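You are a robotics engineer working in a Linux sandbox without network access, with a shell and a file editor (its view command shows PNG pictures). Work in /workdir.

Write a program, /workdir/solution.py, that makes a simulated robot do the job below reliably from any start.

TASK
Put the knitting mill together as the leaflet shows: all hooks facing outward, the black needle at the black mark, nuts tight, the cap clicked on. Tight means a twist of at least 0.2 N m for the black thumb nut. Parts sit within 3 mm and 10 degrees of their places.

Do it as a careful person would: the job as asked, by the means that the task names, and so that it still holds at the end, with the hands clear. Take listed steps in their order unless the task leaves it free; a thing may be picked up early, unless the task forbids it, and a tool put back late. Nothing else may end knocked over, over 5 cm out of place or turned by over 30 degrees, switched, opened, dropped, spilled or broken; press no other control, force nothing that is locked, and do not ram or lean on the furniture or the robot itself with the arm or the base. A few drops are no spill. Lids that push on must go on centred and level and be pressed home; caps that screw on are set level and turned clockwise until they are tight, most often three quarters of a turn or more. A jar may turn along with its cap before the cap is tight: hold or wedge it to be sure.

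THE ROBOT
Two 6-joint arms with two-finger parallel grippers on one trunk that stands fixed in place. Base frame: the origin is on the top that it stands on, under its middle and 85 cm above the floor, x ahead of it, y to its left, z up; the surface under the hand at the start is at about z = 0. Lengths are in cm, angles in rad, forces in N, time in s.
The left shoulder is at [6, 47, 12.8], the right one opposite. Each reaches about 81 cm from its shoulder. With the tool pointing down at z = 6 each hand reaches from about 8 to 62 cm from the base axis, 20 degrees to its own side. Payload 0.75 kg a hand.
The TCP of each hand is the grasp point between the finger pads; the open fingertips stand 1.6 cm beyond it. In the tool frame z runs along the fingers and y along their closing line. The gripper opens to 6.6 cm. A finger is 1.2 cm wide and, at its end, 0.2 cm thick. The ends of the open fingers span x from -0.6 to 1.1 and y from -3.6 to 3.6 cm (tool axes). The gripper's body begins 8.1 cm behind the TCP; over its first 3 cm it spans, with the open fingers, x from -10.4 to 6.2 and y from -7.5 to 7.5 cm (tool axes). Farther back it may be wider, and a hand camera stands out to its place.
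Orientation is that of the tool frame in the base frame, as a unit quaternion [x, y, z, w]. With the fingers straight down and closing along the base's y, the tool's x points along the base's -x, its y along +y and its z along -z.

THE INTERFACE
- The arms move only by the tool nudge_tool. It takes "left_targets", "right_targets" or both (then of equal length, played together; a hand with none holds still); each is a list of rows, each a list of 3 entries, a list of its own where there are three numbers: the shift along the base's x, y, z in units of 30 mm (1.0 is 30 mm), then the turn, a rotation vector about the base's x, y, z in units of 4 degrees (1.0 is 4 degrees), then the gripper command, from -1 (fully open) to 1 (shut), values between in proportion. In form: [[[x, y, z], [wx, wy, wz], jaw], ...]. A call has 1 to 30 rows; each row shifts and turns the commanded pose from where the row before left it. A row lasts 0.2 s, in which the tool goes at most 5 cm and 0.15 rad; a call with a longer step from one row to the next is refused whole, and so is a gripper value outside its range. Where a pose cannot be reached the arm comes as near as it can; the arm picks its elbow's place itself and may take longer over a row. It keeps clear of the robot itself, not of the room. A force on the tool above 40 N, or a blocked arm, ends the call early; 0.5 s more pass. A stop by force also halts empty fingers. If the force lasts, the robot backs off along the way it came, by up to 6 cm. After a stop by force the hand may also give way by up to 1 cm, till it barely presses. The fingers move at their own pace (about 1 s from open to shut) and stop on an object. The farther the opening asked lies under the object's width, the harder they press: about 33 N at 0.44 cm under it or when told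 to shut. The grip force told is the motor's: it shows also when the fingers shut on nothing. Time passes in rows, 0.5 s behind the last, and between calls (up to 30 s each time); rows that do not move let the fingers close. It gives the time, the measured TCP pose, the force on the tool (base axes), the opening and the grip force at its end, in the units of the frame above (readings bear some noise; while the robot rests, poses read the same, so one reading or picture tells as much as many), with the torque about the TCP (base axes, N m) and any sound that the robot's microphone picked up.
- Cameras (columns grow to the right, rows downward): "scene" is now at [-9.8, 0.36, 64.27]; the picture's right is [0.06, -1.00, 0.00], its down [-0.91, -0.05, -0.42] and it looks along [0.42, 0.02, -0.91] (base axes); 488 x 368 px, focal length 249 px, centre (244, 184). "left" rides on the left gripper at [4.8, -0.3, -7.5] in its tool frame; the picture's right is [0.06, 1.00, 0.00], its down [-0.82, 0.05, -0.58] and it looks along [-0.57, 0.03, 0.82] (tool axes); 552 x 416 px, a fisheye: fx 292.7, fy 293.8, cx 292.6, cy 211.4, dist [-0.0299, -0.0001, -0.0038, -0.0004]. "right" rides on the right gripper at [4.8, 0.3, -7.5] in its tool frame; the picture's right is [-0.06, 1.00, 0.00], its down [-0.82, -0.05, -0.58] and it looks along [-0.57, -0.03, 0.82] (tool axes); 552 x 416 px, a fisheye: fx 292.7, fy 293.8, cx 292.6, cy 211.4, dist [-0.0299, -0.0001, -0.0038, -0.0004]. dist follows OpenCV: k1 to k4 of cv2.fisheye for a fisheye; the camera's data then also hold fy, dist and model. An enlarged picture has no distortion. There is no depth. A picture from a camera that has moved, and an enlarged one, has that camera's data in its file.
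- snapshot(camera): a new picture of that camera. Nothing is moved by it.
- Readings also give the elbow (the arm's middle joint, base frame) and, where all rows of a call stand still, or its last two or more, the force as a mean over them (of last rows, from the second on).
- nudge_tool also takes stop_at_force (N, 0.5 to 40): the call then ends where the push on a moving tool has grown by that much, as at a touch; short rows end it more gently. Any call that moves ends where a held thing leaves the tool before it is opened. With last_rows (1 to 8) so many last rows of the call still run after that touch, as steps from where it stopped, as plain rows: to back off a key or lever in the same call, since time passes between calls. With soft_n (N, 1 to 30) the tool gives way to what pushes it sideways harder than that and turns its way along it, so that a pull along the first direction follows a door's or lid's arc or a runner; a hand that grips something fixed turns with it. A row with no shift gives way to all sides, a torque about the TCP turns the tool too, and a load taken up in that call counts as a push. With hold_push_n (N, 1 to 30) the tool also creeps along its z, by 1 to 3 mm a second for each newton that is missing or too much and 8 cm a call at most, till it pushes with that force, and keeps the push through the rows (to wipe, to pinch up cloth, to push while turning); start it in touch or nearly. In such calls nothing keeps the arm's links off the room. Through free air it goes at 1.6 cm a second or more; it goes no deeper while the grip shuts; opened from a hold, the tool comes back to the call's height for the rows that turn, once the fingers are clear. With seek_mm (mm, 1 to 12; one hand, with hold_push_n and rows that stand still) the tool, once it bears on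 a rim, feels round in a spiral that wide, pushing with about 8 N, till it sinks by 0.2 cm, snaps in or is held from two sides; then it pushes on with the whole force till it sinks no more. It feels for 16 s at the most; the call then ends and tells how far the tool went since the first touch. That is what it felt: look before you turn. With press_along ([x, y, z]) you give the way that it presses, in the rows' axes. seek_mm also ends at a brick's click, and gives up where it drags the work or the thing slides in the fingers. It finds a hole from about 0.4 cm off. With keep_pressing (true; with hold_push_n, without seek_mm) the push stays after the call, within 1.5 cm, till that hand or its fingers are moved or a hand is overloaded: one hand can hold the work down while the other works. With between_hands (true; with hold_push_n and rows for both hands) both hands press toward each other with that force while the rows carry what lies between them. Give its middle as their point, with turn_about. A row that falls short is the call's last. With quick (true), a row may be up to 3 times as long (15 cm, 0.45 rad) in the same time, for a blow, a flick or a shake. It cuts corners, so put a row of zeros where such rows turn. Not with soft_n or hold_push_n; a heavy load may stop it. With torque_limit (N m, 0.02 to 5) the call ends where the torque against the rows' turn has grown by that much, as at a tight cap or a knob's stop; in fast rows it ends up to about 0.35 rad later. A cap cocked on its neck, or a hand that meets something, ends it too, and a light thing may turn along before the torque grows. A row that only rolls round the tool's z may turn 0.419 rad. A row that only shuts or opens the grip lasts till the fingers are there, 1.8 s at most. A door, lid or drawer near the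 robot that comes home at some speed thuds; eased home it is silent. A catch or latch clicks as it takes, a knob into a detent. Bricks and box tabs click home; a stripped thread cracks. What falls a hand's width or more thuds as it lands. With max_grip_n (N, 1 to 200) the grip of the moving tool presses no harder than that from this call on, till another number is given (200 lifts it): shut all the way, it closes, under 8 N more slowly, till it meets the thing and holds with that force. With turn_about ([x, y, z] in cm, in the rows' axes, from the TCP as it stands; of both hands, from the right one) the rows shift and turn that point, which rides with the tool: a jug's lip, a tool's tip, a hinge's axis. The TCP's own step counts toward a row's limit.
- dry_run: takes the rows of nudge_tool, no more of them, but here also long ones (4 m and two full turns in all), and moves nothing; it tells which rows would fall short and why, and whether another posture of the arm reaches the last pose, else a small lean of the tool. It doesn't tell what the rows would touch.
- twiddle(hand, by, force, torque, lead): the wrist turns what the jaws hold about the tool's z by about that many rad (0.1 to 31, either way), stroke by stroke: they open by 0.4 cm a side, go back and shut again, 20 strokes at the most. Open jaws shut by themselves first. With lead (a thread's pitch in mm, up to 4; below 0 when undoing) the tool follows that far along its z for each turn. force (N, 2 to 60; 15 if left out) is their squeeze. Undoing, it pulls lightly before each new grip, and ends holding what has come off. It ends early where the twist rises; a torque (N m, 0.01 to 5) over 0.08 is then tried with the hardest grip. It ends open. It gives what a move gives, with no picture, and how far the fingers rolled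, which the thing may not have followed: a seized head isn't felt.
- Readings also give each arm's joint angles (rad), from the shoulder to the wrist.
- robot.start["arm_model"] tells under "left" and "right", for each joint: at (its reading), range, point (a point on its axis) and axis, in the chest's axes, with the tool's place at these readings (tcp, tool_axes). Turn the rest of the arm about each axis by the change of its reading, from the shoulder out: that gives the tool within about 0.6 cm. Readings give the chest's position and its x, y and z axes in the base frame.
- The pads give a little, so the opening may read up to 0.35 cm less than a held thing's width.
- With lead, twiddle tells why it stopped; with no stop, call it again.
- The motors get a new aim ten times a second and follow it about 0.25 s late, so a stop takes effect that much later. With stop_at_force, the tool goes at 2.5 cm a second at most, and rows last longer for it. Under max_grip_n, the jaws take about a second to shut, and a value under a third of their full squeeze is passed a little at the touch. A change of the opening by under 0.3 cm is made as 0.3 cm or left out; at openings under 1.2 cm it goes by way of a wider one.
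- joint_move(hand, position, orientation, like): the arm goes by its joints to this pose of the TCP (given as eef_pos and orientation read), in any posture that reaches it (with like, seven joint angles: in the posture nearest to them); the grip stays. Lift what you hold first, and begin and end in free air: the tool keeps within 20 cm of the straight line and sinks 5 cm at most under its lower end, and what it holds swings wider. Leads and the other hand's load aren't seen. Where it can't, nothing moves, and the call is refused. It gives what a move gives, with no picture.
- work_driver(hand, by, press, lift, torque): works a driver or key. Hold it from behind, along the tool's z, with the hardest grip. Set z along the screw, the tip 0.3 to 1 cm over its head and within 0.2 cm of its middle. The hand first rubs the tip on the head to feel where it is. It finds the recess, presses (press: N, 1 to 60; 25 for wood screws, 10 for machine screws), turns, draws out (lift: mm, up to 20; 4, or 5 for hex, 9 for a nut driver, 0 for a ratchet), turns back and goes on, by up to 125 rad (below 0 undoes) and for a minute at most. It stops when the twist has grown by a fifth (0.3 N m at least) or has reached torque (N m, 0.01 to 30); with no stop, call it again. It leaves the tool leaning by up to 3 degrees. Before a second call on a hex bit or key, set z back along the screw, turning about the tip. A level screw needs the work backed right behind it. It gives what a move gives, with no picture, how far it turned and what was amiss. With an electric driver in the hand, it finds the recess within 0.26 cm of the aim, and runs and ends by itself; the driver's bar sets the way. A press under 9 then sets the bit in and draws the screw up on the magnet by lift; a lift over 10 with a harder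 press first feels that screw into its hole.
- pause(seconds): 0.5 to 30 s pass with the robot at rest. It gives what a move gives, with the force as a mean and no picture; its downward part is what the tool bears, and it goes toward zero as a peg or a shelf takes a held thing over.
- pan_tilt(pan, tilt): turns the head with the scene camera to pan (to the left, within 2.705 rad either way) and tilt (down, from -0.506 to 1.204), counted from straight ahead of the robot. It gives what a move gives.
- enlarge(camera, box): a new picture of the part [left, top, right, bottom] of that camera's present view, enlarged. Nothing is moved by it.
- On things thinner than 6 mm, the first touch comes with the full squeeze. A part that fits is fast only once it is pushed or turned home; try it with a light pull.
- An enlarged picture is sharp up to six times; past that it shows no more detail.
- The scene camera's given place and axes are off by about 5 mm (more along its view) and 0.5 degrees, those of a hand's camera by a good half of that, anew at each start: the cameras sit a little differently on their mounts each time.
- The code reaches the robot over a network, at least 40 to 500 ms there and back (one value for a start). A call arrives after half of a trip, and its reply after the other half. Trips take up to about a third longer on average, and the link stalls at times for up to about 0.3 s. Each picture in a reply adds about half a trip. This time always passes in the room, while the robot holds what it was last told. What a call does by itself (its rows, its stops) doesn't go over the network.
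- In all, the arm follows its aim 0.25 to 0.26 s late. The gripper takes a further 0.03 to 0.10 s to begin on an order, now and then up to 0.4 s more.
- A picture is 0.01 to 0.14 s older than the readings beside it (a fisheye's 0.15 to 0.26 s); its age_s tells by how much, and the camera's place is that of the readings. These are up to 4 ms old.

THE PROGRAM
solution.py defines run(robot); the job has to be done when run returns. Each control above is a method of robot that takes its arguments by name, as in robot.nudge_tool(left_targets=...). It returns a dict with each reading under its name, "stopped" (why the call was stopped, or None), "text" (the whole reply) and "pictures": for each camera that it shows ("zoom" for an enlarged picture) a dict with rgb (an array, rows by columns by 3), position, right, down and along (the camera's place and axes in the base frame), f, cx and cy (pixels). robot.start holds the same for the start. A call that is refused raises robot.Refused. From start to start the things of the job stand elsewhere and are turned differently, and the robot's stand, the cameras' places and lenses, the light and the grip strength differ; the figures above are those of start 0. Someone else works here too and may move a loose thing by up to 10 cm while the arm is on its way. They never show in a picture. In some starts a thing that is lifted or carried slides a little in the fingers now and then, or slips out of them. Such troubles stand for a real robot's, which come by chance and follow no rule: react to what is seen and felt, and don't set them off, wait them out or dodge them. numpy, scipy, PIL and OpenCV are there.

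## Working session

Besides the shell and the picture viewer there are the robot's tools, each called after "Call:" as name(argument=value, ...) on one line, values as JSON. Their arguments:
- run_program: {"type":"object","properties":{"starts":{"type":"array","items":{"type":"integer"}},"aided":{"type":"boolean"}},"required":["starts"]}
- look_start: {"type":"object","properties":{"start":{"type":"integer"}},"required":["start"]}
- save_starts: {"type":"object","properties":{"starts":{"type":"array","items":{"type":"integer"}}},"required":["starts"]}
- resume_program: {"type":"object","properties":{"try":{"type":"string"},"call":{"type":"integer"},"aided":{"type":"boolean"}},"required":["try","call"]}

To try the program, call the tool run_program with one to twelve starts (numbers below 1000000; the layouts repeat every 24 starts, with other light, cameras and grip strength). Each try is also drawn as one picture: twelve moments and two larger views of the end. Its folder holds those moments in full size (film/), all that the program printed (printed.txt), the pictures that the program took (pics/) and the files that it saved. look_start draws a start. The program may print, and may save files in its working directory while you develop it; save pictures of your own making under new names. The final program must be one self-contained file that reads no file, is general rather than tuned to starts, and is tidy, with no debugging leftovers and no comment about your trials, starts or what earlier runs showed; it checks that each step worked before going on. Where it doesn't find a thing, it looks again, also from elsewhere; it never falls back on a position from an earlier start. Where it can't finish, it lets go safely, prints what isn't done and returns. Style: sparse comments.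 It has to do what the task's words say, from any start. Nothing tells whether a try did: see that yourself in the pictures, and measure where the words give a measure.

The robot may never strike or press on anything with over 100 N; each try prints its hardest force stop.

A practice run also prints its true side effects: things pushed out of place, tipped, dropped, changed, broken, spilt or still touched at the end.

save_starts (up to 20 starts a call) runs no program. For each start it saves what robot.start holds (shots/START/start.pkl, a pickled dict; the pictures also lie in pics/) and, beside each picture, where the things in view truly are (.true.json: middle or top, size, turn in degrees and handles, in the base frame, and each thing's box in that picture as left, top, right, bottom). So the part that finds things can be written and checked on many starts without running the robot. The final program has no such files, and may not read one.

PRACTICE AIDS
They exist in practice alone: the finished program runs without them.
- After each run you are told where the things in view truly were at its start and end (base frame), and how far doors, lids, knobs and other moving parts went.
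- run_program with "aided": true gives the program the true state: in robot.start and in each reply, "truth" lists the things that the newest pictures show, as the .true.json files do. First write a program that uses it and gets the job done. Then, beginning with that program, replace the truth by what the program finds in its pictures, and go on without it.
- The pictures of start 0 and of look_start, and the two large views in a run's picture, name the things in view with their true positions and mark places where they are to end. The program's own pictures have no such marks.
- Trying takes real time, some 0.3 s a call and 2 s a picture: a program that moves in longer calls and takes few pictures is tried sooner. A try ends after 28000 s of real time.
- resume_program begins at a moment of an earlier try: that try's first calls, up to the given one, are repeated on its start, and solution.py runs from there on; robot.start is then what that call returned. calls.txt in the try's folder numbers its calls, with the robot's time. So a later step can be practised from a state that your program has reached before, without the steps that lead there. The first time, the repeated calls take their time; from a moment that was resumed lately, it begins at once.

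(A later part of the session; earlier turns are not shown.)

```bash
cd /workdir && cat src/e_find.py src/f_bench.py
```

```text
# ---------------------------------------------------------------- finding things

def blobs(mask, least):
    labels, count = ndimage.label(mask)
    found = [np.argwhere(labels[s] == i + 1)[:, ::-1] + (s[1].start, s[0].start)
             for i, s in enumerate(ndimage.find_objects(labels))]
    return sorted((b for b in found if len(b) >= least), key=len, reverse=True)


def circle(P):
    fit = np.linalg.lstsq(np.c_[2 * P[:, :2], np.ones(len(P))], (P[:, :2] ** 2).sum(1), rcond=None)[0]
    return fit[:2], float(np.sqrt(abs(fit[2] + fit[:2] @ fit[:2])))


def spot_drum(view, yaw):
    """The mill's pose from the slots in a view, turned by less than 15 degrees from yaw."""
    light = cv2.GaussianBlur(view.rgb.min(2), (0, 0), 0.7)
    top = SLOTS[0][2, 3]
    best = []
    for level in np.percentile(light, 98.5) * np.array([0.85, 0.75, 0.65]):
        white = (light > level) & (likeness("white", view.rgb) > 0.2)
        for ring in blobs(white, 400)[:5]:
            mask = np.zeros_like(white)
            mask[ring[:, 1], ring[:, 0]] = True
            spots = []
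            for b in blobs(ndimage.binary_fill_holes(mask) & ~mask, 6):
                size = np.ptp(view.on_plane(b, top), axis=0).max()
                if 0.3 < size < 1.4 and light[b[:, 1], b[:, 0]].mean() < 0.8 * level:
                    spots.append(b.mean(0))
            while len(spots) > max(5, len(best)):
                P = view.on_plane(np.array(spots), top)
                middle, radius = circle(P)
                off = abs(np.linalg.norm(P[:, :2] - middle, axis=1) - radius)
                if off.max() < 0.25 and 4 < radius < 5.7:
                    best = spots
                    break
                spots.pop(off.argmax())
    if not best:
        return None
    P = view.on_plane(np.array(best), top)
    middle = circle(P)[0]
    angles = np.arctan2(*(P[:, :2] - middle).T[::-1]) - yaw
    twist = np.angle(np.exp(12j * angles).sum()) / 12
    slots = np.array([SLOTS[k % 12][:3, 3] for k in np.round((angles - twist) / (30 * DEG)).astype(int)])
    guess = pose([*middle, 0], rot(Z * (yaw + twist)))
    prior = np.linalg.cholesky(spread(2, 5)).T * 0.3
    d = least_squares(lambda d: np.r_[(view.project(put(moved(guess, d), slots)) - best).ravel(), prior @ d],
                      np.zeros(6), loss="soft_l1", f_scale=0.3).x
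    return moved(guess, d)


class Patch:
    """A square of a view, thinned out, on which poses of a part are tried."""

    def __init__(self, view, part, middle, others):
        half = 1.25 * part.radius * view.scale(middle)
        steps = np.linspace(-half, half, 64)
        uv = (view.project(middle) + np.stack(np.meshgrid(steps, steps), -1)).reshape(-1, 2)
        self.view, self.part, self.uv = view, part, uv[view.shows(uv, 0)]
        self.eye, self.rays = view.T[:3, 3], view.rays(self.uv)
        self.behind, known = cast(view.hands + list(others), self.eye, self.rays)
        x, y = self.uv.round().astype(int).T
        self.open = {colour: np.where(known == "hole", "black", known) != colour for colour in part.colours}
        self.seen = {colour: view.mask(colour)[y, x] * self.open[colour] for colour in part.colours}

    def drawn(self, T):
        depth, colours = cast([(self.part.shape, T)], self.eye, self.rays)
        return {c: (colours == c) & (depth < self.behind) & self.open[c] for c in self.seen}

    def overlap(self, T):
        drawn = self.drawn(T)
        shared = sum(self.seen[c] @ drawn[c] for c in drawn)
        return shared / (sum(self.seen[c].sum() + drawn[c].sum() for c in drawn) - shared + 1)

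    def cover(self, T):
        drawn = self.drawn(T)
        return sum(self.seen[c] @ drawn[c] for c in drawn) / (sum(d.sum() for d in drawn.values()) + 1)

    def centred(self, T, uv):
        drawn = self.drawn(T)[self.part.colours[0]]
        if not drawn.any():
            return T
        z = put(T, self.part.middle)[2]
        return moved(T, self.view.on_plane(uv, z) - self.view.on_plane(self.uv[drawn].mean(0), z))


def candidates(view, part, others, least=0.2):
    """Rough poses, the likeliest first, from blobs of the part's colour and size within the work area."""
    found, places, mask = [], [], view.mask(part.colours[0])
    for blob in blobs(ndimage.binary_closing(mask > 0.5, iterations=2), 5)[:40] + blobs(mask > 0.7, 8)[:20]:
        blob = blob[::len(blob) // 600 + 1]
        depth, known = cast(view.hands + others, view.T[:3, 3], view.rays(blob))
        under = np.maximum(view.T[2, 3] + view.rays(blob)[:, 2] * depth, BOARD)
        new = np.where(known == "hole", "black", known) != part.colours[0]
        if new.sum() < 4:
            continue
        blob, floor = blob[new], np.percentile(under[new], 30)
        P = view.on_plane(blob, floor + 1)
        (x, y), radius = cv2.minEnclosingCircle(P[:, :2].astype(np.float32))
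        if (not (0.3 < radius / part.radius < 1.7 and -8 < x < 55 and abs(y) < 55)
                or any(np.hypot(x - u, y - v) < 0.7 * r for u, v, r in places)):
            continue
        places.append((x, y, radius))
        patch, uv, tried = Patch(view, part, np.array([x, y, floor + 1]), others), blob.mean(0), []
        for way, rest in enumerate(part.rests):
            for yaw in np.arange(0, part.yaws(rest) or 1, 12):
                T = spin(yaw * DEG) @ raised(rest, floor - BOARD)
                T = moved(T, view.on_plane(uv, put(T, part.middle)[2]) - put(T, part.middle))
                T = patch.centred(patch.centred(T, uv), uv)
                tried.append((patch.overlap(T), (way, yaw // 90), T))
        tried.sort(key=lambda t: -t[0])
        rivals = [T for i, (score, kind, T) in enumerate(tried)
                  if i < 3 or (score > 0.8 * tried[0][0] and all(t[1] != kind for t in tried[:i]))]
        found.append((tried[0][0], rivals))
    return [poses for score, poses in sorted(found, key=lambda f: -f[0]) if score > least]


def best_fit(views, part, starts, prior, others, guess=None):
    """The fit, from any of the starts, that agrees best with the edges and colours; it gets a score."""
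    middle = put(starts[0], part.middle)
    patch = Patch(views[0], part, middle, others)
    reach = np.clip(0.25 * views[0].scale(middle), 4, 12)
    fits = [Fit(views, part.shape, T if guess is None else guess, prior, others,
                (1.5 * reach, reach, 0.5 * reach + 1, 2.5, 2), T) for T in starts]
    for fit in fits:
        fit.score, fit.cover = 0.6 * patch.overlap(fit.T) + 0.4 * min(1, fit.share / 0.75), patch.cover(fit.T)
    return max(fits, key=lambda fit: fit.score)


GRID = np.arange(-55, 55, 0.25)


def from_above(view, z):
    """Points of a level plane and their colours."""
    ground = np.stack(np.meshgrid(GRID, GRID, [z], indexing="ij"), -1)[:, :, 0]
    return ground, view.sample(view.project(ground))


def spot_board(view, mill):
    """The grey board that the mill stands on."""
    ground, rgb = from_above(view, BOARD)
    ground = ground[::2, ::2]
    grey = (rgb[..., 0] < 1.15 * rgb[..., 2])[::2, ::2] & (likeness("teal", rgb[::2, ::2]) < 0.5)
    eye = view.T[:3, 3]
    hidden = np.isfinite(cast([(MILL, mill)], eye, unit(ground.reshape(-1, 3) - eye))[0]).reshape(grey.shape)
    labels = ndimage.label(ndimage.binary_opening(grey & ~ndimage.binary_dilation(hidden), iterations=2))[0]
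    near = labels[ndimage.binary_dilation(hidden, iterations=5)]
    P = put(inv(mill), ground[np.isin(labels, near[near > 0]) | (hidden & (near.max() == 0))])
    low, high = np.percentile(P, (0.2, 99.8), axis=0) + [[-0.6], [0.6]]
    return [Solid(box((low[0], high[0]), (low[1], high[1]), (0, BOARD)), "board", step=0.3, traced=False)]


def spot_holders(view, board, mill):
    """Rough poses of the wooden racks on the board, and of the wooden block with its dark hole."""
    ground, rgb = from_above(view, BOARD + 2)
    wood, light = likeness("wood", rgb), rgb.max(2)
    local = put(inv(mill), ground)
    free = (board[0].inset(local) > 1) & (MILL[1].inset(local) < -1)
    best, turn = np.zeros(wood.shape), np.zeros(wood.shape)
    u, v = np.meshgrid(*[np.arange(-42, 43) * 0.25] * 2, indexing="ij")
    for angle in np.arange(-90, 90, 3) * DEG:
        across, along = u * np.cos(angle) + v * np.sin(angle), v * np.cos(angle) - u * np.sin(angle)
        kernels = ((abs(across - at) < half) & (abs(along) < 10.4) for at, half in ((0, 1.2), (-2.6, 0.6), (2.6, 0.6)))
        bar, left, right = (cv2.filter2D(wood, -1, k / k.sum()) for k in kernels)
        score = (bar - np.maximum(left, right)) * free
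        turn[score > best] = angle
        best = np.maximum(best, score)
    racks = []
    while best.max() > 0.3 and len(racks) < 3:
        at = np.unravel_index(best.argmax(), best.shape)
        racks.append(pose(ground[at] - 2 * Z, rot(Z * turn[at])))
        free &= (abs(put(inv(racks[-1]), ground))[..., :2] > [4, 19]).any(-1)
        best *= free
    rim = np.pad(np.zeros((7, 7)), 1, constant_values=1 / 32)
    score = free * cv2.filter2D(wood, -1, rim) * (1 - cv2.blur(light, (3, 3)) / cv2.filter2D(light + 0.01, -1, rim))
    return racks, pose(ground.reshape(-1, 3)[score.argmax()] - 2 * Z, mill[:3, :3]) if score.max() > 0.2 else None


def read_rack(view, guess):
    """A rack's exact pose with the needles that stand in it."""

    def shanks(T, heights):
        points = box((-0.2, 0.2), (-0.1, 0.1), heights)
        rgb = np.array([view.sample(view.project(put(T, points + Y * at))[None]).mean((0, 1))
                        for y in RACK_HOLES for at in (y, y - 1.8 * np.sign(y))])
        red, _, blue = (rgb[::2] / np.median(rgb[rgb[:, 0] >= np.median(rgb[:, 0])], axis=0)).T
        return np.maximum(blue - red, 1 - red), blue

    def needles(T):
        away = spin(np.pi * (T[0, 0] > 0))
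        return [(BLUE if blue > 0.75 else BLACK, T @ pose([0, y, 0]) @ away)
                for y, contrast, blue in zip(RACK_HOLES, *shanks(T, (3.8, 4.2, 4.6))) if contrast > 0.3]

    rack = max((guess @ pose([x, y, 0]) for x in (0, -0.3, 0.3) for y in np.arange(-1.8, 1.8, 0.1)),
               key=lambda T: shanks(T, (2.0, 2.3))[0].sum())
    shape = RACK + [Solid(put(inv(rack) @ T, box((-0.4, 0.4), (-0.3, 0.3), (2, 5))), part.colours[0], step=0.08)
                    for part, T in needles(rack)]
    fit = Fit([view], shape, rack, spread([0.5, 0.5, 0.03], [0.1, 0.1, 2]), reaches=(7, 4, 2.5, 2))
    return fit, needles(fit.T)


# ---------------------------------------------------------------- the bench

class Piece:
    """A part on the bench; its holder is a rack, the mill or an arm."""

    def __init__(self, part, T, holder=None):
        self.part, self.T, self.holder = part, T, holder
        self.seat, self.sits, self.home, self.turned = None, False, False, 0.0

    @property
    def middle(self):
        return put(self.T, self.part.middle)


class Bench:
    """The robot with what it knows of the things before it."""

    def __init__(self, robot):
        self.robot, self.sounds = robot, []
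        self.arms = Arm(robot, "left", self.sounds), Arm(robot, "right", self.sounds)
        self.mill, self.head_error, self.wide, self.board = None, np.eye(4), None, None
        self.holders, self.pieces, self.tried, self.parked, self.gain = [], [], [], set(), np.ones(3)

    def things(self, but=None, mill=True):
        return ([(MILL, self.mill)] * mill + self.holders
                + [(piece.part.shape, piece.T) for piece in self.pieces if piece is not but])

    def obstacles(self, but=None):
        edges = [put(T, s.edges[:, 0]) for shape, T in self.things(but) + [self.board] for s in shape]
        return np.concatenate(edges + [put(self.mill, DRUM_TOP)])

    def ground(self, P):
        (board,), T = self.board
        return np.where(MILL[1].inset(put(inv(self.mill), P)) > 0, DECK, BOARD * (board.inset(put(inv(T), P)) > 0))

    def scene(self, around=None, zoom=3.0):
        if around is None:
            view = self.wide = View(self.robot.snapshot(camera="scene")["pictures"]["scene"], self.gain)
        else:
            view = View(self.robot.enlarge(camera="scene", box=self.wide.box(around, zoom))["pictures"]["zoom"], self.gain)
        view.T = self.head_error @ view.T
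        keep(view, "scene")  #D
        return view

    def balance(self, view):
        """The gains that give the board its usual colour in a view."""
        P = np.array([(x, y, BOARD) for x in np.arange(-9, 8, 0.5) for y in np.arange(-22, 22, 0.5)])
        P = put(self.mill, P[MILL[1].inset(P) < -1.5])
        rgb = view.sample(view.project(P[view.clear(P, self.things())])[None])[0]
        rgb = rgb[(np.ptp(rgb, axis=1) < 0.25 * rgb.max(1)) & (rgb.max(1) < 0.97)]
        return GREY / np.median(rgb / rgb[:, 1:2], axis=0) if len(rgb) > 50 else np.ones(3)

    def park(self, *arms):
        for arm in arms:
            if arm not in self.parked:
                up = arm.aloft(arm.true(), max(arm.true()[2, 3], 19))
                arm.fly(*[up] * (up is not None), hand_pose([26, 32 * arm.sign, 26]))
                self.parked.add(arm)

    def route(self, arm, start, end, load=None, but=None):
        """Poses that lead over everything between two poses, with load as points in the tool's frame."""
        P = self.obstacles(but)
        run = end[:2, 3] - start[:2, 3]
        share = np.clip((P[:, :2] - start[:2, 3]) @ run / (run @ run + 1e-6), 0, 1)
        aside = np.linalg.norm(P[:, :2] - start[:2, 3] - share[:, None] * run, axis=1)
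        body = np.concatenate([s.corners for s in fingers(OPEN) + PALM] + [load] * (load is not None))
        top = P[aside < 15, 2].max(initial=BOARD) + 1.5
        ways = [arm.aloft(T, max(T[2, 3], top - (body @ T[2, :3]).min())) for T in (start, end)]
        if any(T is None for T in ways):
            raise Trouble(f"the {arm.side} hand cannot rise high enough")
        return ways + [end]

    def travel(self, arm, end, load=None, but=None):
        self.park(*(other for other in self.arms if other is not arm))
        self.parked.discard(arm)
        arm.fly(*self.route(arm, arm.true(), end, load, but))

    def bases(self):
        """Rough poses of the pink base in a new picture from the head."""
        wide = self.scene()
        for blob in blobs(ndimage.binary_closing(wide.mask("pink") > 0.5, iterations=2), 300)[:3]:
            (x, y), sides, angle = cv2.minAreaRect(wide.on_plane(blob, DECK)[:, :2].astype(np.float32))
            if 14 < min(sides) < 22 and 20 < max(sides) < 30:
                yield pose([x, y, 0], rot(Z * (angle + 90 * (sides[0] > sides[1])) * DEG))

    def find_mill(self):
        for arm in self.arms:
            up = arm.aloft(arm.true(), min(arm.true()[2, 3] + 7, 39))
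            arm.fly(up, arm.aloft(hand_pose([33, 30 * arm.sign, 0]), min(up[2, 3], 37)))
            self.park(arm)
        for pan, down in ((0, 1.15), (0, 0.95), (0.6, 1.1), (-0.6, 1.1)):
            self.robot.pan_tilt(pan=pan, tilt=down)
            for base in self.bases():
                view = self.scene(put(base, 4 * Z), 3.2)
                guess = spot_drum(view, heading(base[:3, 0]))
                if guess is None:
                    continue
                guess = min((guess, guess @ spin(np.pi)), key=lambda T: view.sample(view.project(put(T, MARK))[None]).mean())
                fit = Fit([view], MILL, guess, spread(1.5, 0.7), reaches=(6, 4, 2.5, 2))
                if fit.share > 0.3:
                    self.mill = level(fit.T)
                    self.head_error = self.mill @ inv(fit.T)
                    self.wide.T = self.head_error @ self.wide.T
                    self.gain = self.balance(self.wide)
                    self.scene()
                    return
        raise Trouble("the mill's base is not to be seen")

    def track_mill(self):
        """Follows the mill, with all that sits on it, if it has shifted."""
        self.park(*self.arms)
        riders, back = [piece for piece in self.pieces if piece.holder is MILL], inv(self.mill)
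        for base in [self.mill, *self.bases()]:
            base = base @ spin(np.pi * (base[:3, 0] @ self.mill[:3, 0] < 0))
            fit = Fit([self.scene(put(base, 4 * Z), 3.2)], MILL, base, spread([0.5, 0.5, 0.01], [0.02, 0.02, 2]),
                      [(piece.part.shape, base @ back @ piece.T) for piece in riders], (9, 6, 4, 2.5, 2))
            say("  track %.2f" % fit.share, rel(self.mill, fit.T))  #D
            if fit.share > 0.3:
                self.mill = level(fit.T)
                for piece in riders:
                    piece.T = self.mill @ back @ piece.T
                return
        raise Trouble("the mill's base is not to be seen")

    def review(self):
        """Forgets the pieces that the head's camera no longer shows on the mill."""
        view = self.scene(put(self.mill, 5 * Z), 3.5)
        for piece in [piece for piece in self.pieces if piece.holder is MILL]:
            fit = best_fit([view], piece.part, [piece.T], spread(0.12, 1.5), self.things(piece))
            say("  review", piece.part.name, "%.2f %.2f" % (fit.cover, fit.score), wrel(piece.T, fit.T))  #D
            if fit.cover < (0.25 if "black" in piece.part.colours else 0.05):
                self.pieces.remove(piece)

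    def missing(self, part):
        return sum(seat.part is part for seat in SEATS) - sum(piece.part is part for piece in self.pieces)

    def survey(self):
        """Notes the board, its holders and every loose part that the head's camera shows."""
        self.board = spot_board(self.wide, self.mill), self.mill
        racks, block = spot_holders(self.wide, self.board[0], self.mill)
        self.holders = [(BLOCK, block)] * (block is not None)
        self.pieces = [piece for piece in self.pieces if piece.holder is MILL]
        for guess in racks:
            fit, needles = read_rack(self.scene(put(guess, 3 * Z), 4), guess)
            say("  rack %.2f" % fit.share, fit.T[:2, 3], "".join(p.name[2] for p, _ in needles))  #D
            if fit.share > 0.12:
                self.holders.append((RACK, fit.T))
                self.pieces += [Piece(part, T, RACK) for part, T in needles]
        for part in (YELLOW, TEAL, CRANK, RED, ORANGE, GREEN, THUMB_NUT, BLACK, BLUE):
            if self.missing(part) > 0:
                self.spot(self.wide, self.scene, part, self.missing(part))
        for p in self.pieces: p.holder is None and say(p.part.name, rel(self.mill @ pose([-24, 0, 0]), p.T))  #D

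    def search(self, part):
        """Looks for a part more closely, and then from the hands."""
        self.park(*self.arms)
        for x, y in itertools.product((24, 4, 42), (0, 22, -22, 42, -42)):
            if self.spot(self.scene([x, y, BOARD], 3.5), self.scene, part, 1):
                return True
        for arm, (x, y, yaw) in itertools.product(self.arms, ((26, 20, -90), (18, 6, -45), (36, 6, -135), (12, 22, -90))):
            self.travel(arm, hand_pose([x, y * arm.sign, 19], yaw * arm.sign))
            if self.spot(arm.look(), arm.look, part, 1):
                return True
        return False

    def spot(self, view, enlarge, part, wanted):
        """Adds the pieces of a kind that a view shows, each checked in an enlargement."""
        found = 0
        for rough in candidates(view, part, self.things(), 0.05)[:wanted + 4]:
            middle = put(rough[0], part.middle)
            close = enlarge(middle, np.clip(110 / part.radius / view.scale(middle), 1.4, 6))
            for starts in candidates(close, part, self.things())[:2]:
                fit = self.fit_loose(close, part, starts, self.things())
                say("  spot", part.name, "%.2f" % fit.score, put(fit.T, part.middle))  #D
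                if fit.score > 0.62 and found < wanted and close.shows(close.project(put(fit.T, part.corners))).mean() > 0.7:
                    self.pieces.append(Piece(part, self.set_down(close, part, fit.T, self.things(), 25).T))
                    found += 1
            if found == wanted:
                break
        return found

    def fit_loose(self, view, part, starts, others, shift=1.0):
        def prior(T):
            return spread([shift, shift, 0.5], [3, 3, 10 if part.yaws(T) else 0.1], pivot=T[:3, :3] @ part.middle)

        return max((best_fit([view], part, [T], prior(T), others) for T in starts), key=lambda fit: fit.score)

    def set_down(self, view, part, T, others, doubt):
        """Fits a part again as one that lies flat, if it lies on one level and leans by less than doubt degrees."""
        P = put(T, part.corners)
        levels = self.ground(P[P[:, 2] < P[:, 2].min() + 0.45 + 0.1 * part.radius])
        rest = max(part.rests, key=lambda rest: rest[2, :3] @ T[2, :3])
        free = self.fit_loose(view, part, [T], others, 0.3)
        corners, ray = put(free.T, part.corners), put(free.T, part.middle) - view.T[:3, 3]
        free.T = moved(free.T, ray / ray[2] * max(0, np.percentile(self.ground(corners) - corners[:, 2], 90)))
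        if abs(levels - np.median(levels)).mean() > 0.1 or rest[2, :3] @ T[2, :3] < np.cos(doubt * DEG):
            return free
        flat = spin(heading(T[:3, 0]) - heading(rest[:3, 0])) @ raised(rest, np.median(levels) - BOARD)
        middle = view.on_plane(view.project(put(T, part.middle)), put(flat, part.middle)[2])
        flat = moved(flat, middle - put(flat, part.middle))
        prior = spread([0.5, 0.5, 0.05], [0.7, 0.7, 5 if part.yaws(flat) else 0.1], pivot=flat[:3, :3] @ part.middle)
        fit = best_fit([view], part, [flat], prior, others)
        return fit if fit.score > free.score - 0.07 else free

    def see_mill(self, arm, *views, rough=False, learn=True):
        """Sharpens the arm's calibration on the mill in its views; gives the mill's pose as they show it."""
        guess = spot_drum(views[0], heading(self.mill[:3, 0])) if rough else self.mill
        if guess is None:
            return None
        others = self.things(mill=False)
        fit = Fit(views, MILL, guess, spread(1, 3) if rough else spread(0.4, 1.5), others,
                  (4, 2.5, 2) if rough else (9, 6, 4, 2.5, 2))
        say("   mill %.2f n %d" % (fit.share, fit.count), rel(self.mill, fit.T))  #D
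        if fit.count < 80 or fit.share < 0.25:
            return None
        if not learn:
            return fit.T
        before = views[0].T
        arm.calibrate(views[0], fit, self.mill)
        for view in views:
            arm.place(view)
        return Fit(views, MILL, self.mill, spread(0.08, 0.15), others, (2.5, 2), views[0].T @ inv(before) @ fit.T).T

    def calibrate(self, arm):
        s, gains = arm.sign, []
        self.parked.discard(arm)
        stands = [((0, 7, 21), -90, 0), ((-2, 4, 18), 0, 0), ((3, 4, 17), -160, 0), ((0, 6, 15), -90, -10),
                  ((-4, 2, 14), 40, 10), ((-10, 22, 16), -60, 20), ((-12, 12, 16), -40, 15)]
        for (x, y, z), yaw, lean in stands:
            arm.fly(hand_pose(self.mill[:3, 3] + [x, s * y, z], s * yaw, lean))
            view = arm.look()
            if len(gains) < 2:
                arm.see_fingers(view)
            if self.see_mill(arm, view, rough=len(gains) < 3) is not None:
                gains.append(self.balance(view))
            keep(view, "calib", arm)  #D
        self.park(arm)
        if len(gains) < 4:
            raise Trouble(f"the {arm.side} camera does not show the mill well enough")
        arm.gain = arm.gain * np.median(gains, axis=0)
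        say("  gain", arm.gain, self.gain)  #D
```

```bash
cd /workdir && cat src/g_plan.py exp/log.py
```

```text
# ---------------------------------------------------------------- planning

HOVER = 3.5


class Plan:
    """Which arm takes a piece by which grasp, where it lies and where it goes."""

    def __init__(self, cost, arm, piece, grasp, start, seat, turn):
        self.cost, self.arm, self.piece, self.grasp = cost, arm, piece, grasp
        self.start, self.seat, self.turn = start, seat, turn

    def repeats(self, other):
        off = gap(self.start @ self.grasp.T, other.start @ other.grasp.T)
        return self.arm is other.arm and norm(off[:3]) < 1 and norm(off[3:]) < 10 * DEG


def room(tool, opening, points):
    """The least gap between the hand and the points."""
    solids = fingers(round(opening, 1)) + PALM
    lowest = min(put(tool, s.corners)[:, 2].min() for s in solids)
    local = put(inv(tool), points[points[:, 2] > lowest])
    gaps = [2.0]
    for solid in solids:
        near = local[((local > solid.corners.min(0) - 1) & (local < solid.corners.max(0) + 1)).all(1)]
        gaps += [-solid.depth(near).max()] if len(near) else []
    return min(gaps)


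def stance_cost(bench, arm, tool, opening, rise, points):
    """What speaks against the hand being at a pose and rising from it; infinite if it cannot."""
    if tool[2, 2] > -0.3 or abs(tool[2, 1]) > 0.72:
        return np.inf
    tips = put(tool, np.concatenate([s.corners for s in fingers(round(opening, 1))]))
    palm = put(tool, np.concatenate([s.corners for s in PALM]))
    sunk = (bench.ground(tips) - tips[:, 2]).max()
    if sunk > 0.35 or (palm[:, 2] - bench.ground(palm)).min() < 1.2:
        return np.inf
    gap_left = room(tool, opening, points)
    q = arm.angles(tool) if gap_left > -0.15 else None
    high = None if q is None else arm.angles(raised(tool, rise))
    if high is None:
        return np.inf
    margin = min((np.minimum(a - arm.limits[:, 0], arm.limits[:, 1] - a)).min() for a in (q, high))
    return (12 * max(0, 0.55 - gap_left) ** 2 + 8 * max(0, sunk) + 3 * max(0, 0.15 - margin) + 0.15 * abs(q[5])
            + 4 * max(0, tool[2, 2] + 0.62) + 8 * tool[2, 1] ** 2 + 0.4 * abs(q[3])
            + 0.04 * max(0, norm(tool[:2, 3] - arm.points[0, :2]) - 42))


def plans(bench, piece, start, seats):
    """All ways to carry a piece from a pose to one of the seats, the best first."""
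    part, points, found = piece.part, bench.obstacles(piece), []
    own = np.concatenate([s.edges[:, 0] for s in part.shape])
    near = {seat: points[np.linalg.norm(points - put(T, part.middle), axis=1) < 24]
            for seat, T in [(None, start)] + [(seat, bench.mill @ seat.T) for seat in seats]}
    for grasp, arm in itertools.product(part.grasps, bench.arms):
        if room(grasp.T, grasp.width + grasp.play + 0.3, own) < -0.05 or (grasp.play and seats[0].entry):
            continue
        picks = sorted(((stance_cost(bench, arm, start @ turn @ grasp.T, grasp.opening, HOVER, near[None]), start @ turn)
                        for turn in part.turns), key=lambda pick: pick[0])
        if picks[0][0] == np.inf:
            continue
        places = [(seat.cost + stance_cost(bench, arm, raised(bench.mill @ seat.T @ turn @ grasp.T, seat.release),
                                           grasp.width + 0.7, seat.entry + seat.lookout + 0.5 - seat.release, near[seat]),
                   seat, turn)
                  for seat in seats for turn in part.turns]
        more, seat, turn = min(places, key=lambda place: place[0])
        found += [Plan(grasp.cost + cost + more, arm, piece, grasp, T, seat, turn)
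                  for cost, T in picks[:3] if cost + more < np.inf]
    for plan in found:
        plan.cost += 0.6 * sum(map(plan.repeats, bench.tried))
    return sorted(found, key=lambda plan: plan.cost)


def stands(bench, piece):
    """Where a long part can be stood up for a new grip."""
    if piece.part is GREEN and piece.holder is not MILL:
        socket = SEATS[-1]
        return [Seat(GREEN, socket.T @ spin(a * DEG), socket.entry, 0.0, socket.landmark, socket.lookout, cost=2)
                for a in (90, 180, 270)]
    if piece.part not in (BLUE, BLACK) or piece.holder is RACK:
        return []
    holes = [T @ pose([0, y, 0]) for shape, T in bench.holders if shape is RACK for y in RACK_HOLES]
    return [Seat(piece.part, inv(bench.mill) @ T @ spin(a), 2.0, cost=2) for T in holes for a in (0, np.pi)
            if all(norm(other.T[:3, 3] - T[:3, 3]) > 1 for other in bench.pieces)]


def free_spots(bench, piece, seat):
    """Places on the board where a piece can be laid so that a second grip gets it to its seat."""
    points = bench.obstacles(piece)
    points = points[points[:, 2] > BOARD + 0.1, :2]
    rest = max(piece.part.rests, key=lambda rest: rest[2, :3] @ piece.T[2, :3])
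    rest = moved(rest, -put(rest, piece.part.middle) * [1, 1, 0])
    spots = []
    for xs, ys in ((range(18, 30), range(18, 30)), (range(18, 30), range(-29, -17)), (range(10, 13), range(-4, 5))):
        free, x, y = max((np.linalg.norm(points - (x, y), axis=1).min(), x, y) for x in xs for y in ys)
        for yaw in range(0, piece.part.yaws(rest) or 1, 45) if free > piece.part.radius else ():
            T = pose([x, y, 0], rot(Z * yaw * DEG)) @ rest
            onward = plans(bench, piece, T, [seat] + stands(bench, piece))
            spots += [Seat(piece.part, inv(bench.mill) @ T, 0.0, 0.1, cost=3 + plan.cost) for plan in onward[:1]]
    return spots


import pickle, time
np.set_printoptions(precision=2, suppress=True, linewidth=200)
SAVED=[];LAGLOG=[];LOG=[]
def say(*a):
    LOG.append(' '.join(str(x) for x in a))
def keep(v,tag,a=None,**k):
    if a is not None: k.update(side=a.side,width=a.width)
    d=dict(v.__dict__);d['rgb']=(v.rgb*255).round().astype(np.uint8);d['hands']=[];d.pop('fingers',0);d['tag']=tag;d.update(k);SAVED.append(d);say('   [%d %s]'%(len(SAVED)-1,tag));return v
def dump(extra=None):
    pickle.dump((SAVED,extra),open('views.pkl','wb'));pickle.dump(LAGLOG,open('lag.pkl','wb'));open('log.txt','w').write('\n'.join(LOG)+'\n')
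MM=np.r_[[10]*3,[57.3]*3]
def rel(A,Bt):
    D=inv(A)@Bt;return (np.r_[D[:3,3],rotvec(D[:3,:3])]*MM).round(1)
def wrel(A,Bt): return (gap(A,Bt)*MM).round(1)
def sounds(a): return [l[:90] for l in a.reply['text'].split('\n')[0:] if not l.startswith(('left_','right_','chest','head pan','left joints','right joints','t:','stops so far')) and l.strip() and l not in QUIET]
QUIET=set();MOUTH=False
def brief(r): return ' / '.join(l for l in r['text'].split('\n') if not any(l.startswith(k) for k in ('left_','right_','chest','head pan','left joints','right joints')))
TRUTH={}
class Spy:
    def __init__(s,r): s.r=r;s.n=0;s.t=0
    def __getattr__(s,k):
        f=getattr(s.r,k)
        if k in('start','Refused'): return f
        def g(**a):
            r=f(**a);s.n+=1;s.t=r.get('t',s.t)
            if r.get('truth'):
                TRUTH['now']=r['truth']
            return r
        return g
def truth(name,near=None):
    L=TRUTH.get('now',[]);L=L.get('things',[]) if isinstance(L,dict) else L
    L=[t for t in L if name in t['name']]
    if near is not None: L=sorted(L,key=lambda t:norm(np.array(t['centre'][:2])-near[:2]))[:1]
    return [{k:v for k,v in t.items() if k not in('box',)} for t in L]
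def guarded(body,ck=None):
    def run(robot):
        robot=Spy(robot);B=restore(ck,robot) if ck else Fitter(robot)
        try: body(B,robot)
        except Exception:
            import traceback;say(traceback.format_exc());print(traceback.format_exc()[-600:])
        finally: dump(dict(mill=B.mill))
    return run

def table():
    G=globals();T={}
    for k,v in list(G.items()):
        if isinstance(v,Part):
            T['part '+k]=v
            for i,g in enumerate(v.grasps): T.setdefault('grasp %s %d'%(k,i),g)
    for k in ('MILL','RACK','BLOCK'): T[k]=G[k]
    for i,s in enumerate(SEATS): T['seat %d'%i]=s
    return T
def checkpoint(B,k):
    ids={id(v):n for n,v in table().items()};ids[id(B.robot)]='robot'
    class P(pickle.Pickler):
        def persistent_id(s,o): return ids.get(id(o)) or ('class '+o.__name__ if isinstance(o,type) and globals().get(o.__name__) is o else None)
    wide,B.wide=B.wide,None;d=dict(wide.__dict__);d['rgb']=(wide.rgb*255).astype(np.uint8)
    for a in B.arms: a.whole.rgb=None;a.reply={k:v for k,v in a.reply.items() if k!='pictures'}
    P(open('ck%d.pkl'%B.robot.n,'wb')).dump((B.__dict__,d));B.wide=wide
    say('# ck seat',k,'call',B.robot.n)
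def restore(path,robot):
    T=table();T['robot']=robot
    class U(pickle.Unpickler):
        def persistent_load(s,n): return globals()[n[6:]] if n.startswith('class ') else T[n]
    st,d=U(open(path,'rb')).load();B=Fitter.__new__(Fitter);B.__dict__.update({'tried':[],**st})
    B.wide=View.__new__(View);B.wide.__dict__.update(d);B.wide.rgb=d['rgb'].astype(np.float32)/255
    robot.n=int(path.split('ck')[-1][:-4]);return B
```

```bash
cd /workdir && cat src/h_work.py
```

```text
# ---------------------------------------------------------------- the work

TWIST, ENOUGH = 0.29, 0.23  # N m beyond the wrist's own friction: aimed at, and taken when the fingers slip
THREAD = 12 * np.pi  # rad from the thread's start down to the lug
SLACK = 0.25  # cm by which a part may read short of its seat
NUDGES = [(0, 0), (0, 0), *(0.13 * radial(a * DEG)[:2] for a in (0, 180, 90, 270))]


class Fitter(Bench):

    def __init__(self, robot):
        super().__init__(robot)
        self.plan, self.gripped, self.held = None, None, None

    def choose(self, seat):
        """The plan for a seat: straight there if possible, else by way of a stand or a free spot."""
        def loose():
            free = sorted((p for p in self.pieces if p.part is seat.part and p.seat is None), key=lambda p: p.middle[1])
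            return [p for p in self.pieces if p.seat is seat] or free

        if not loose() and not self.search(seat.part):
            raise Trouble(f"no {seat.part.name} is to be seen")
        found = []
        for places, limit in ((lambda p: [seat], 2.5), (lambda p: stands(self, p), 6),
                              (lambda p: free_spots(self, p, seat), np.inf)):
            for piece in loose():
                seats = places(piece)
                found = sorted(found + (plans(self, piece, piece.T, seats) if seats else []), key=lambda plan: plan.cost)
                while found and found[0].cost < limit:
                    plan = found.pop(0)
                    tool = plan.start @ plan.grasp.T
                    plan.arm.jaw = plan.grasp.opening
                    if tool[0, 3] > 16 or not plan.arm.meets_robot(*self.route(plan.arm, plan.arm.true(), tool)):
                        self.tried.append(plan)
                        return plan
                    say("  meets robot")  #D
        raise Trouble(f"no grip is found for the {seat.part.name}")

    def close_look(self, arm, part, T, also=()):
        view = arm.look(np.concatenate([put(T, part.corners), *also]), 3.5)
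        keep(view, part.name, arm, T0=T, mill=self.mill)  #D
        return view

    def inspect(self, arm, piece, T):
        """Where the hand's camera shows a piece that should lie at T."""
        part, others = piece.part, self.things(piece)
        view = self.close_look(arm, part, T)
        if piece.holder is RACK:
            prior = spread([0.12, 0.12, 0.05], [0.7, 0.7, 2], pivot=6 * Z)
            fit = best_fit([view], part, [T, T @ spin(np.pi)], prior, others)
        elif piece.holder is MILL:
            fit = best_fit([view], part, [T], spread([0.08, 0.08, 0.05], [2.5, 2.5, 2], pivot=Z), others)
        else:
            fit = self.set_down(view, part, self.fit_loose(view, part, [T], others, 0.5).T, others, 8)
            for starts in candidates(view, part, others)[:1] if fit.score < 0.8 else ():
                rival = self.set_down(view, part, self.fit_loose(view, part, starts, others).T, others, 25)
                say("  rival %.2f against %.2f" % (rival.score, fit.score))  #D
                rival.T = min((rival.T @ turn for turn in part.turns), key=lambda S: norm(gap(T, S)))
                fit = rival if rival.score > max(fit.score + 0.05, 0.62) else fit
        say("  inspect %.2f %.2f %.2f" % (fit.score, fit.share, fit.cover), wrel(T, fit.T))  #D
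        if fit.score < 0.4:
            self.pieces.remove(piece)
            raise Trouble(f"the {part.name} is not where it was")
        return fit.T

    def take(self, plan):
        """Grips and lifts the piece; tells whether it lay as planned."""
        arm, piece, grasp = plan.arm, plan.piece, plan.grasp
        self.travel(arm, raised(plan.start @ grasp.T, HOVER))
        piece.T = self.inspect(arm, piece, plan.start)
        off, tool = gap(plan.start, piece.T), piece.T @ grasp.T
        if (norm(off[:2]) > 0.8 or norm(off[3:5]) > 8 * DEG or abs(off[5]) > 20 * DEG
                or not arm.reaches(tool, raised(tool, HOVER))):
            return False
        plan.start = piece.T
        arm.sink(raised(tool, 0.6), 0.9, 0.12, tries=3)
        arm.go(tool, speed=0.5, free=False, still=2)
        say("  at grasp", wrel(tool, arm.true()))  #D
        if arm.true()[2, 3] > tool[2, 3] + 0.35:
            raise Trouble(f"the fingers did not get round the {piece.part.name}")
        width = arm.grip(0, 200)
        say("  width", width, wrel(tool, arm.true()))  #D
        if not grasp.width - 0.4 < width < grasp.width + grasp.play + 0.3:
            raise Trouble(f"the {piece.part.name} was missed")
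        centre = pose(grasp.centre)
        nominal = inv(grasp.T) @ centre
        self.gripped = moved(nominal, gap(nominal, inv(arm.true()) @ piece.T @ centre) * [1, 0, 1, 0, 1, 0]) @ inv(centre)
        piece.holder, piece.seat, self.plan, self.held = arm, None, plan, self.gripped
        arm.go(raised(tool, 2.6), speed=0.6, free=False)
        self.still_held()
        return True

    def still_held(self):
        if self.plan.arm.width < self.plan.grasp.width - 0.45:
            raise Trouble(f"the {self.plan.piece.part.name} slipped from the fingers")

    def see_held(self, plan, view):
        """Measures the piece's pose in the hand: as it was gripped, unless it has clearly slid."""
        piece, tool = plan.piece, plan.arm.true()
        T, others = tool @ self.gripped, self.things(piece)
        lever, swivel = T[:3, :3] @ plan.grasp.centre, 5 if piece.part in (YELLOW, THUMB_NUT) else 1.2
        pivot = pose(T[:3, 3] + lever, tool[:3, :3])
        slides = [pivot @ pose([x, 0, z], rot(Y * a * DEG)) @ inv(pivot) @ T
                  for x, z, a in ((0, 0, 0), (0, 0.4, 0), (0.3, 0, 0), (-0.3, 0, 0), (0, 0, 7), (0, 0, -7))]
        fit = best_fit([view], piece.part, [T], spread([0.1, 0.06, 0.1], [0.5, 2, swivel], tool, lever), others)
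        slid = best_fit([view], piece.part, slides, spread([0.3, 0.06, 0.4], [0.5, 7, swivel], tool, lever), others, T)
        say("  in hand %.2f %.2f" % (fit.score, fit.share), rel(T, fit.T), "slid %.2f" % slid.score, rel(T, slid.T), "width", plan.arm.width)  #D
        if slid.score > fit.score + 0.08:
            fit, self.gripped = slid, inv(tool) @ slid.T
        piece.T, self.held = fit.T, inv(tool) @ fit.T

    def aim(self, plan):
        """Looks at the mill and at what the hand holds; gives the pose that the piece is to get."""
        arm, piece, seat = plan.arm, plan.piece, plan.seat
        self.still_held()
        views = [arm.look()]
        keep(views[0], "wide", arm, mill=self.mill, T0=arm.true() @ self.held)  #D
        if piece.part not in (YELLOW, TEAL):
            mouth = put(self.mill @ seat.T, disc(1.6, seat.entry, seat.entry, 8))
            views.append(self.close_look(arm, piece.part, arm.true() @ self.held, [mouth]))
        piece.T = arm.true() @ self.held
        mill = self.see_mill(arm, *views)
        self.see_held(plan, views[-1])
        if seat.T[2, 3] < BOARD + 1:
            return self.mill @ seat.T @ plan.turn
        if mill is None or norm(gap(self.mill @ seat.T, mill @ seat.T)[:3]) > 0.7:
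            raise Trouble("the mill is not where it was")
        if seat.landmark is not None:
            shape, T = seat.landmark
            shift, clarity = align(views[-1], shape, mill @ T, [(piece.part.shape, piece.T)])
            say("   landmark %.2f" % clarity, shift * 10)  #D
            keep(views[-1], "landmark", arm, T0=piece.T, mill=mill, seat=piece.part.name, L=mill @ T)  #D
            mill = moved(mill, shift * (clarity > 1.15))
        return mill @ seat.T @ plan.turn

    def lower(self, arm, end, start, stop):
        """Takes the held piece down by stages between two heights over the end; gives the height that it got to."""
        above = np.inf
        for height in [*np.arange(start, stop + 0.3, -1.1), *(stop - 0.3 * np.arange(4))]:
            ran = arm.go(raised(end, height) @ inv(self.held), speed=0.5, free=False, still=2)
            before, above = above, (arm.true() @ self.held)[2, 3] - end[2, 3]
            say("   lower %.2f" % height, wrel(end, arm.true() @ self.held), arm.reply[arm.side + "_wrist_force"], sounds(arm))  #D
            stuck = not ran or (above - height > 0.45 and before - above < 0.15)
            if stuck or (height < stop and above < stop + SLACK):
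                break
        self.still_held()
        return above

    def wiggle(self, arm, end, above, stop):
        """Works a piece on that has caught part way; drawn up, it would jam and lift the mill."""
        back = heading(gap(arm.true() @ self.held, end))
        for turn, way in itertools.product((0, 0.6, -0.6), (0, 90, -90, 180)):
            aside = moved(end, np.r_[0.1 * radial(back + way * DEG), 0, 0, turn * DEG])
            say("  wiggle", turn, way)  #D
            arm.go(raised(aside, above + 0.15) @ inv(self.held), speed=0.5, free=False, still=2)
            above = self.lower(arm, aside, above - 0.35, stop)
            if above < stop + SLACK:
                return True
        return False

    def insert(self, plan):
        """Brings the held piece into its seat; gives its pose there and whether it was felt to get down."""
        arm, seat, part = plan.arm, plan.seat, plan.piece.part
        end = self.mill @ seat.T @ plan.turn
        self.travel(arm, raised(end, seat.entry + seat.lookout) @ inv(self.held), put(self.held, part.corners), plan.piece)
        for nudge in NUDGES:
            end = moved(self.aim(plan), nudge)
            if part is THUMB_NUT and (tilt(plan.piece.T) > 5 * DEG or norm(self.held[:2, 3]) > 0.3):
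                raise Trouble("the nut sits askew in the fingers")
            points = put(self.held, [-7 * X, 7 * X] if part is TEAL else [0 * X])
            arm.sink(raised(end, seat.entry + 0.3) @ inv(self.held), 0.5, 0.06, points)
            above = self.lower(arm, end, seat.entry - 0.25, seat.release)
            if above < seat.release + SLACK:
                return end, True
            if above < seat.entry - 0.4:
                return end, self.wiggle(arm, end, above, seat.release)
            keep(arm.look(put(end, disc(1, seat.entry, seat.entry, 8)), 3), "stuck", arm, T0=arm.true() @ self.held, mill=end @ inv(seat.T @ plan.turn))  #D
            arm.go(raised(end, seat.entry + seat.lookout + 0.4) @ inv(self.held), speed=0.8, free=False, still=3)
        raise Trouble(f"the {part.name} does not go in")

    def let_go(self, arm):
        tool = arm.true()
        arm.ease()
        arm.grip(min(OPEN, arm.width + 0.85))
        back = tool @ pose(-HOVER * Z)
        if arm.reaches(back):
            arm.go(back, speed=1.0, free=False, still=2)

    def clicked(self):
        return self.sounds[-1:] == ["snap"]

    def click_on(self, arm, piece):
        """Presses on the cap with the shut fingers, harder by steps, until it is heard to snap on."""
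        points = self.obstacles(piece)
        turn = min(RED.turns, key=lambda turn: stance_cost(self, arm, piece.T @ turn @ PRESS, 0, HOVER, points))
        for _ in range(3):
            if self.clicked():
                return
            arm.jaw = 2.5
            self.travel(arm, raised(piece.T @ turn @ PRESS, 2.0), but=piece)
            self.see_mill(arm, arm.look())
            seen = self.check(arm, piece)
            tool = moved(piece.T @ turn @ PRESS, gap(piece.T, seen)[:2])
            arm.grip(0)
            arm.sink(raised(tool, 0.5), 0.5, 0.08)
            for force in range(0, 80, 4):
                if not arm.go(tool, speed=0.3, free=False, still=3, push=force):
                    break
                say("   press", force, wrel(tool, arm.true()), arm.reply[arm.side + "_wrist_force"])  #D
                if self.clicked() or arm.reply[arm.side + "_wrist_force"][2] > 33 or gap(tool, arm.true())[2] < -0.4:
                    break
            arm.ease()
            arm.go(raised(tool, 2.0), speed=1.0, free=False, still=2)
        if not self.clicked():
            print("The cap was pressed hard but not heard to click.")

    def carry(self, plan):
        """Takes the held piece to the plan's seat; a nut is started on its thread and stays in the fingers."""
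        arm, piece, seat = plan.arm, plan.piece, plan.seat
        if piece.part is RED:
            self.sounds.clear()
        piece.T, down = self.insert(plan)
        self.plan = None
        piece.holder = MILL if seat.T[2, 3] > BOARD + 1 else RACK if seat.entry else None
        piece.seat = seat if seat in SEATS else None
        if piece.part is THUMB_NUT:
            arm.roll(1.5, 0.2)
            arm.ease()
            piece.turned = 1.5
        else:
            self.let_go(arm)
        return down

    def check(self, arm, piece, slack=0.7):
        view = self.close_look(arm, piece.part, piece.T)
        starts = [raised(piece.T, z) for z in np.arange(0, piece.seat.entry + 0.3, 0.8)]
        fit = best_fit([view], piece.part, starts, spread([0.08, 0.08, 0.3], [1.5, 1.5, 3]), self.things(piece))
        say("  check %.2f %.2f %.2f" % (fit.score, fit.share, fit.cover), wrel(piece.T, fit.T))  #D
        proud = fit.T[2, 3] > piece.T[2, 3] + slack and piece.part is not YELLOW  # the clamp ring takes that one down
        if fit.cover < 0.3 or proud:
            piece.T, piece.sits = fit.T, False
            raise Trouble(f"the {piece.part.name} is not on its seat")
        return fit.T

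    def centre_on(self, arm, piece, pad, clearance):
        """Brings the open fingers round a nut on its stud, pad cm along them and clearance above the lug."""
        T = raised(self.mill @ piece.seat.T, 0.6 * max(0, 1 - piece.turned / THREAD))
        tool = arm.true()
        starts = [moved(T, s * (tool[:3, 3] - T[:3, 3]) * [1, 1, 0]) @ spin(a * DEG) for a in (-10, 0, 10) for s in (0, 1)]
        fit = best_fit([self.close_look(arm, THUMB_NUT, T)], THUMB_NUT, starts, spread([0.3, 0.3, 0.1], [0.5, 0.5, 15]),
                       self.things(piece))
        say("  centre %.2f %.2f %.2f" % (fit.score, fit.share, fit.cover), wrel(T, fit.T), wrel(tool, fit.T)[:2])  #D
        if fit.share < 0.2:
            raise Trouble("the nut is not on its stud")
        place = [*fit.T[:2, 3], piece.seat.T[2, 3] + 1.5 + clearance]
        goal = hand_pose(place, heading(-tool[:3, 0]) / DEG) @ pose(-pad * X)
        if norm(gap(tool, goal)[:2]) > 0.08 or abs(gap(tool, goal)[2]) > 0.15:
            arm.go(raised(goal, 0.6), speed=1.0)
            arm.sink(goal, 0.3, 0.07, tries=3)
            arm.ease()
        return goal

    def run_down(self, arm, piece, drag):
        """Turns a nut stroke by stroke until the twist rises; notes in drag the torque of free strokes."""
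        tool = None
        for stroke in range(12):
            arm.grip(4.1)
            look = stroke % 3 == 0 or norm(gap(tool, arm.true())[:3]) > 0.25
            arm.roll(-2.8 - arm.q[5] * arm.spin, still=3 * look)
            if look:
                tool = self.centre_on(arm, piece, 0.0, 0.6)
            if arm.grip(0, 20) < 2.3:
                raise Trouble("the nut was missed")
            before, fast = arm.q[5], np.clip(THREAD - 2 - piece.turned, 0, 5.6)
            ran = all(arm.roll(angle, step, torque_limit=limit)
                      for angle, step, limit in ((fast, 0.4, 0.2), (5.6 - fast, 0.1, 0.12)) if angle > 0.05)
            piece.turned += abs(arm.q[5] - before)
            self.st(arm, "roll %.1f" % piece.turned, tool)  #D
            if not ran:
                return
            drag.append(arm.reply[arm.side + "_torque"][2])
        raise Trouble("the nut does not come to rest on the lug")

    def cinch(self, arm, piece, drag):
        """Turns a nut on in small steps with the hardest grip; gives the greatest twist that it took."""
        arm.grip(4.1)
        arm.roll(-1.5 - arm.q[5] * arm.spin, still=3)
        tool = self.centre_on(arm, piece, 0.35, 0.35)
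        width, torques, twist = arm.grip(0, 200), [], 0.0
        while len(torques) < 30 and twist < TWIST and arm.width > max(width - 0.06, 2.3):
            arm.roll(0.03, still=3)
            self.st(arm, "fine", tool)  #D
            torques.append(arm.reply[arm.side + "_torque"][2])
            if len(torques) >= 3:
                twist = max(twist, np.mean(torques[-3:]) - np.mean(drag))
            if len(torques) > 9 and twist < 0.07:
                break
        piece.turned += 0.03 * len(torques)
        arm.roll(-0.03)
        say("  twist %.2f drag %.2f" % (twist, np.mean(drag)))  #D
        return twist

    def tighten(self, arm, piece):
        if arm in self.parked:
            arm.jaw = 4.1
            self.travel(arm, hand_pose(put(self.mill @ piece.seat.T, 4 * Z), -70 * arm.sign), but=piece)
        drag, twist = [0.07], 0.0
        for attempt in range(4):
            if twist < 0.07:
                self.run_down(arm, piece, drag)
            twist = max(twist, self.cinch(arm, piece, drag))
            if twist >= (ENOUGH if attempt else TWIST):
                self.let_go(arm)
                return
        raise Trouble("the nut does not get tight")

    def st(self, arm, tag, tool):  #D
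        say("    ", tag, "q6 %.3f lag %.3f" % (arm.q[5], arm.aim[5] - arm.q[5]), wrel(tool, arm.true())[:3], arm.reply[arm.side + "_wrist_force"], arm.reply[arm.side + "_torque"][2], arm.width, sounds(arm))  #D

    def work_on(self, seat):
        """One go at a seat."""
        piece = next((p for p in self.pieces if p.seat is seat and p.sits), None)
        arm = min(self.arms, key=lambda arm: norm(put(self.mill, seat.T[:3, 3]) - arm.points[0]))
        if piece is None:
            plan = self.choose(seat)
            arm, piece = plan.arm, plan.piece
            say("==", SEATS.index(seat), seat.part.name, arm.side, "cost %.2f" % plan.cost, "t", self.robot.t, "call", self.robot.n, "staged" * (plan.seat is not seat), "yaw/lean", [(round(heading(-T[:3, 0]) / DEG), round(180 - tilt(T) / DEG)) for T in (plan.start @ plan.grasp.T, self.mill @ plan.seat.T @ plan.turn @ plan.grasp.T)])  #D
            if not self.take(plan):
                return
            down = self.carry(plan)
            if plan.seat is not seat:
                return
            piece.sits = True
            if seat.part is not THUMB_NUT:
                self.check(arm, piece, 0.7 if down else SLACK)
        if seat.part is RED:
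            self.click_on(arm, piece)
        if seat.part is THUMB_NUT:
            self.tighten(arm, piece)
            self.track_mill()
        piece.home, self.tried = True, []

    def put_back(self):
        """Sets down what a hand still holds where it was taken, and opens the hands."""
        plan = self.plan
        if plan is not None and plan.arm.width > plan.grasp.width - 0.45:
            arm, tool = plan.arm, plan.start @ inv(self.held)
            self.travel(arm, raised(tool, HOVER), put(self.held, plan.piece.part.corners), plan.piece)
            arm.sink(raised(tool, 2.3), 0.5, 0.06, put(self.held, [0 * X]))
            self.lower(arm, plan.start, 1.7, 0)
        self.plan = None
        for arm in self.arms:
            if arm not in self.parked:
                self.let_go(arm)

    def open_seats(self):
        done = [piece.seat for piece in self.pieces if piece.home]
        return [seat for seat in SEATS if seat not in done]

    def take_stock(self):
        self.put_back()
        self.track_mill()
        self.review()
        self.survey()

    def prepare(self):
        self.find_mill()
        self.survey()
        for arm in self.arms:
            self.calibrate(arm)

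    def assemble(self):
        goes, sure = dict.fromkeys(SEATS, 0), True
        while self.open_seats():
            seat = self.open_seats()[0]
            checkpoint(self, SEATS.index(seat))  #D
            goes[seat] += 1
            if goes[seat] > 10:
                raise Trouble(f"the {seat.part.name} could not be fitted")
            try:
                if sure:
                    self.work_on(seat)
                if not sure or not self.open_seats():
                    self.take_stock()
                sure = True
            except Trouble as trouble:
                say("!!", trouble, "t", self.robot.t, "call", self.robot.n, [sounds(a) for a in self.arms])  #D
                sure = False


def run(robot):
    fitter = Fitter(robot)
    try:
        fitter.prepare()
        fitter.assemble()
    except Trouble as trouble:
        print(f"Stopped because {trouble}.")
        with contextlib.suppress(Trouble):
            fitter.put_back()
            fitter.park(*fitter.arms)
    left = [seat.part.name for seat in fitter.open_seats()]
    print("Not fitted: " + ", ".join(left) if left else "The mill is put together.")
```

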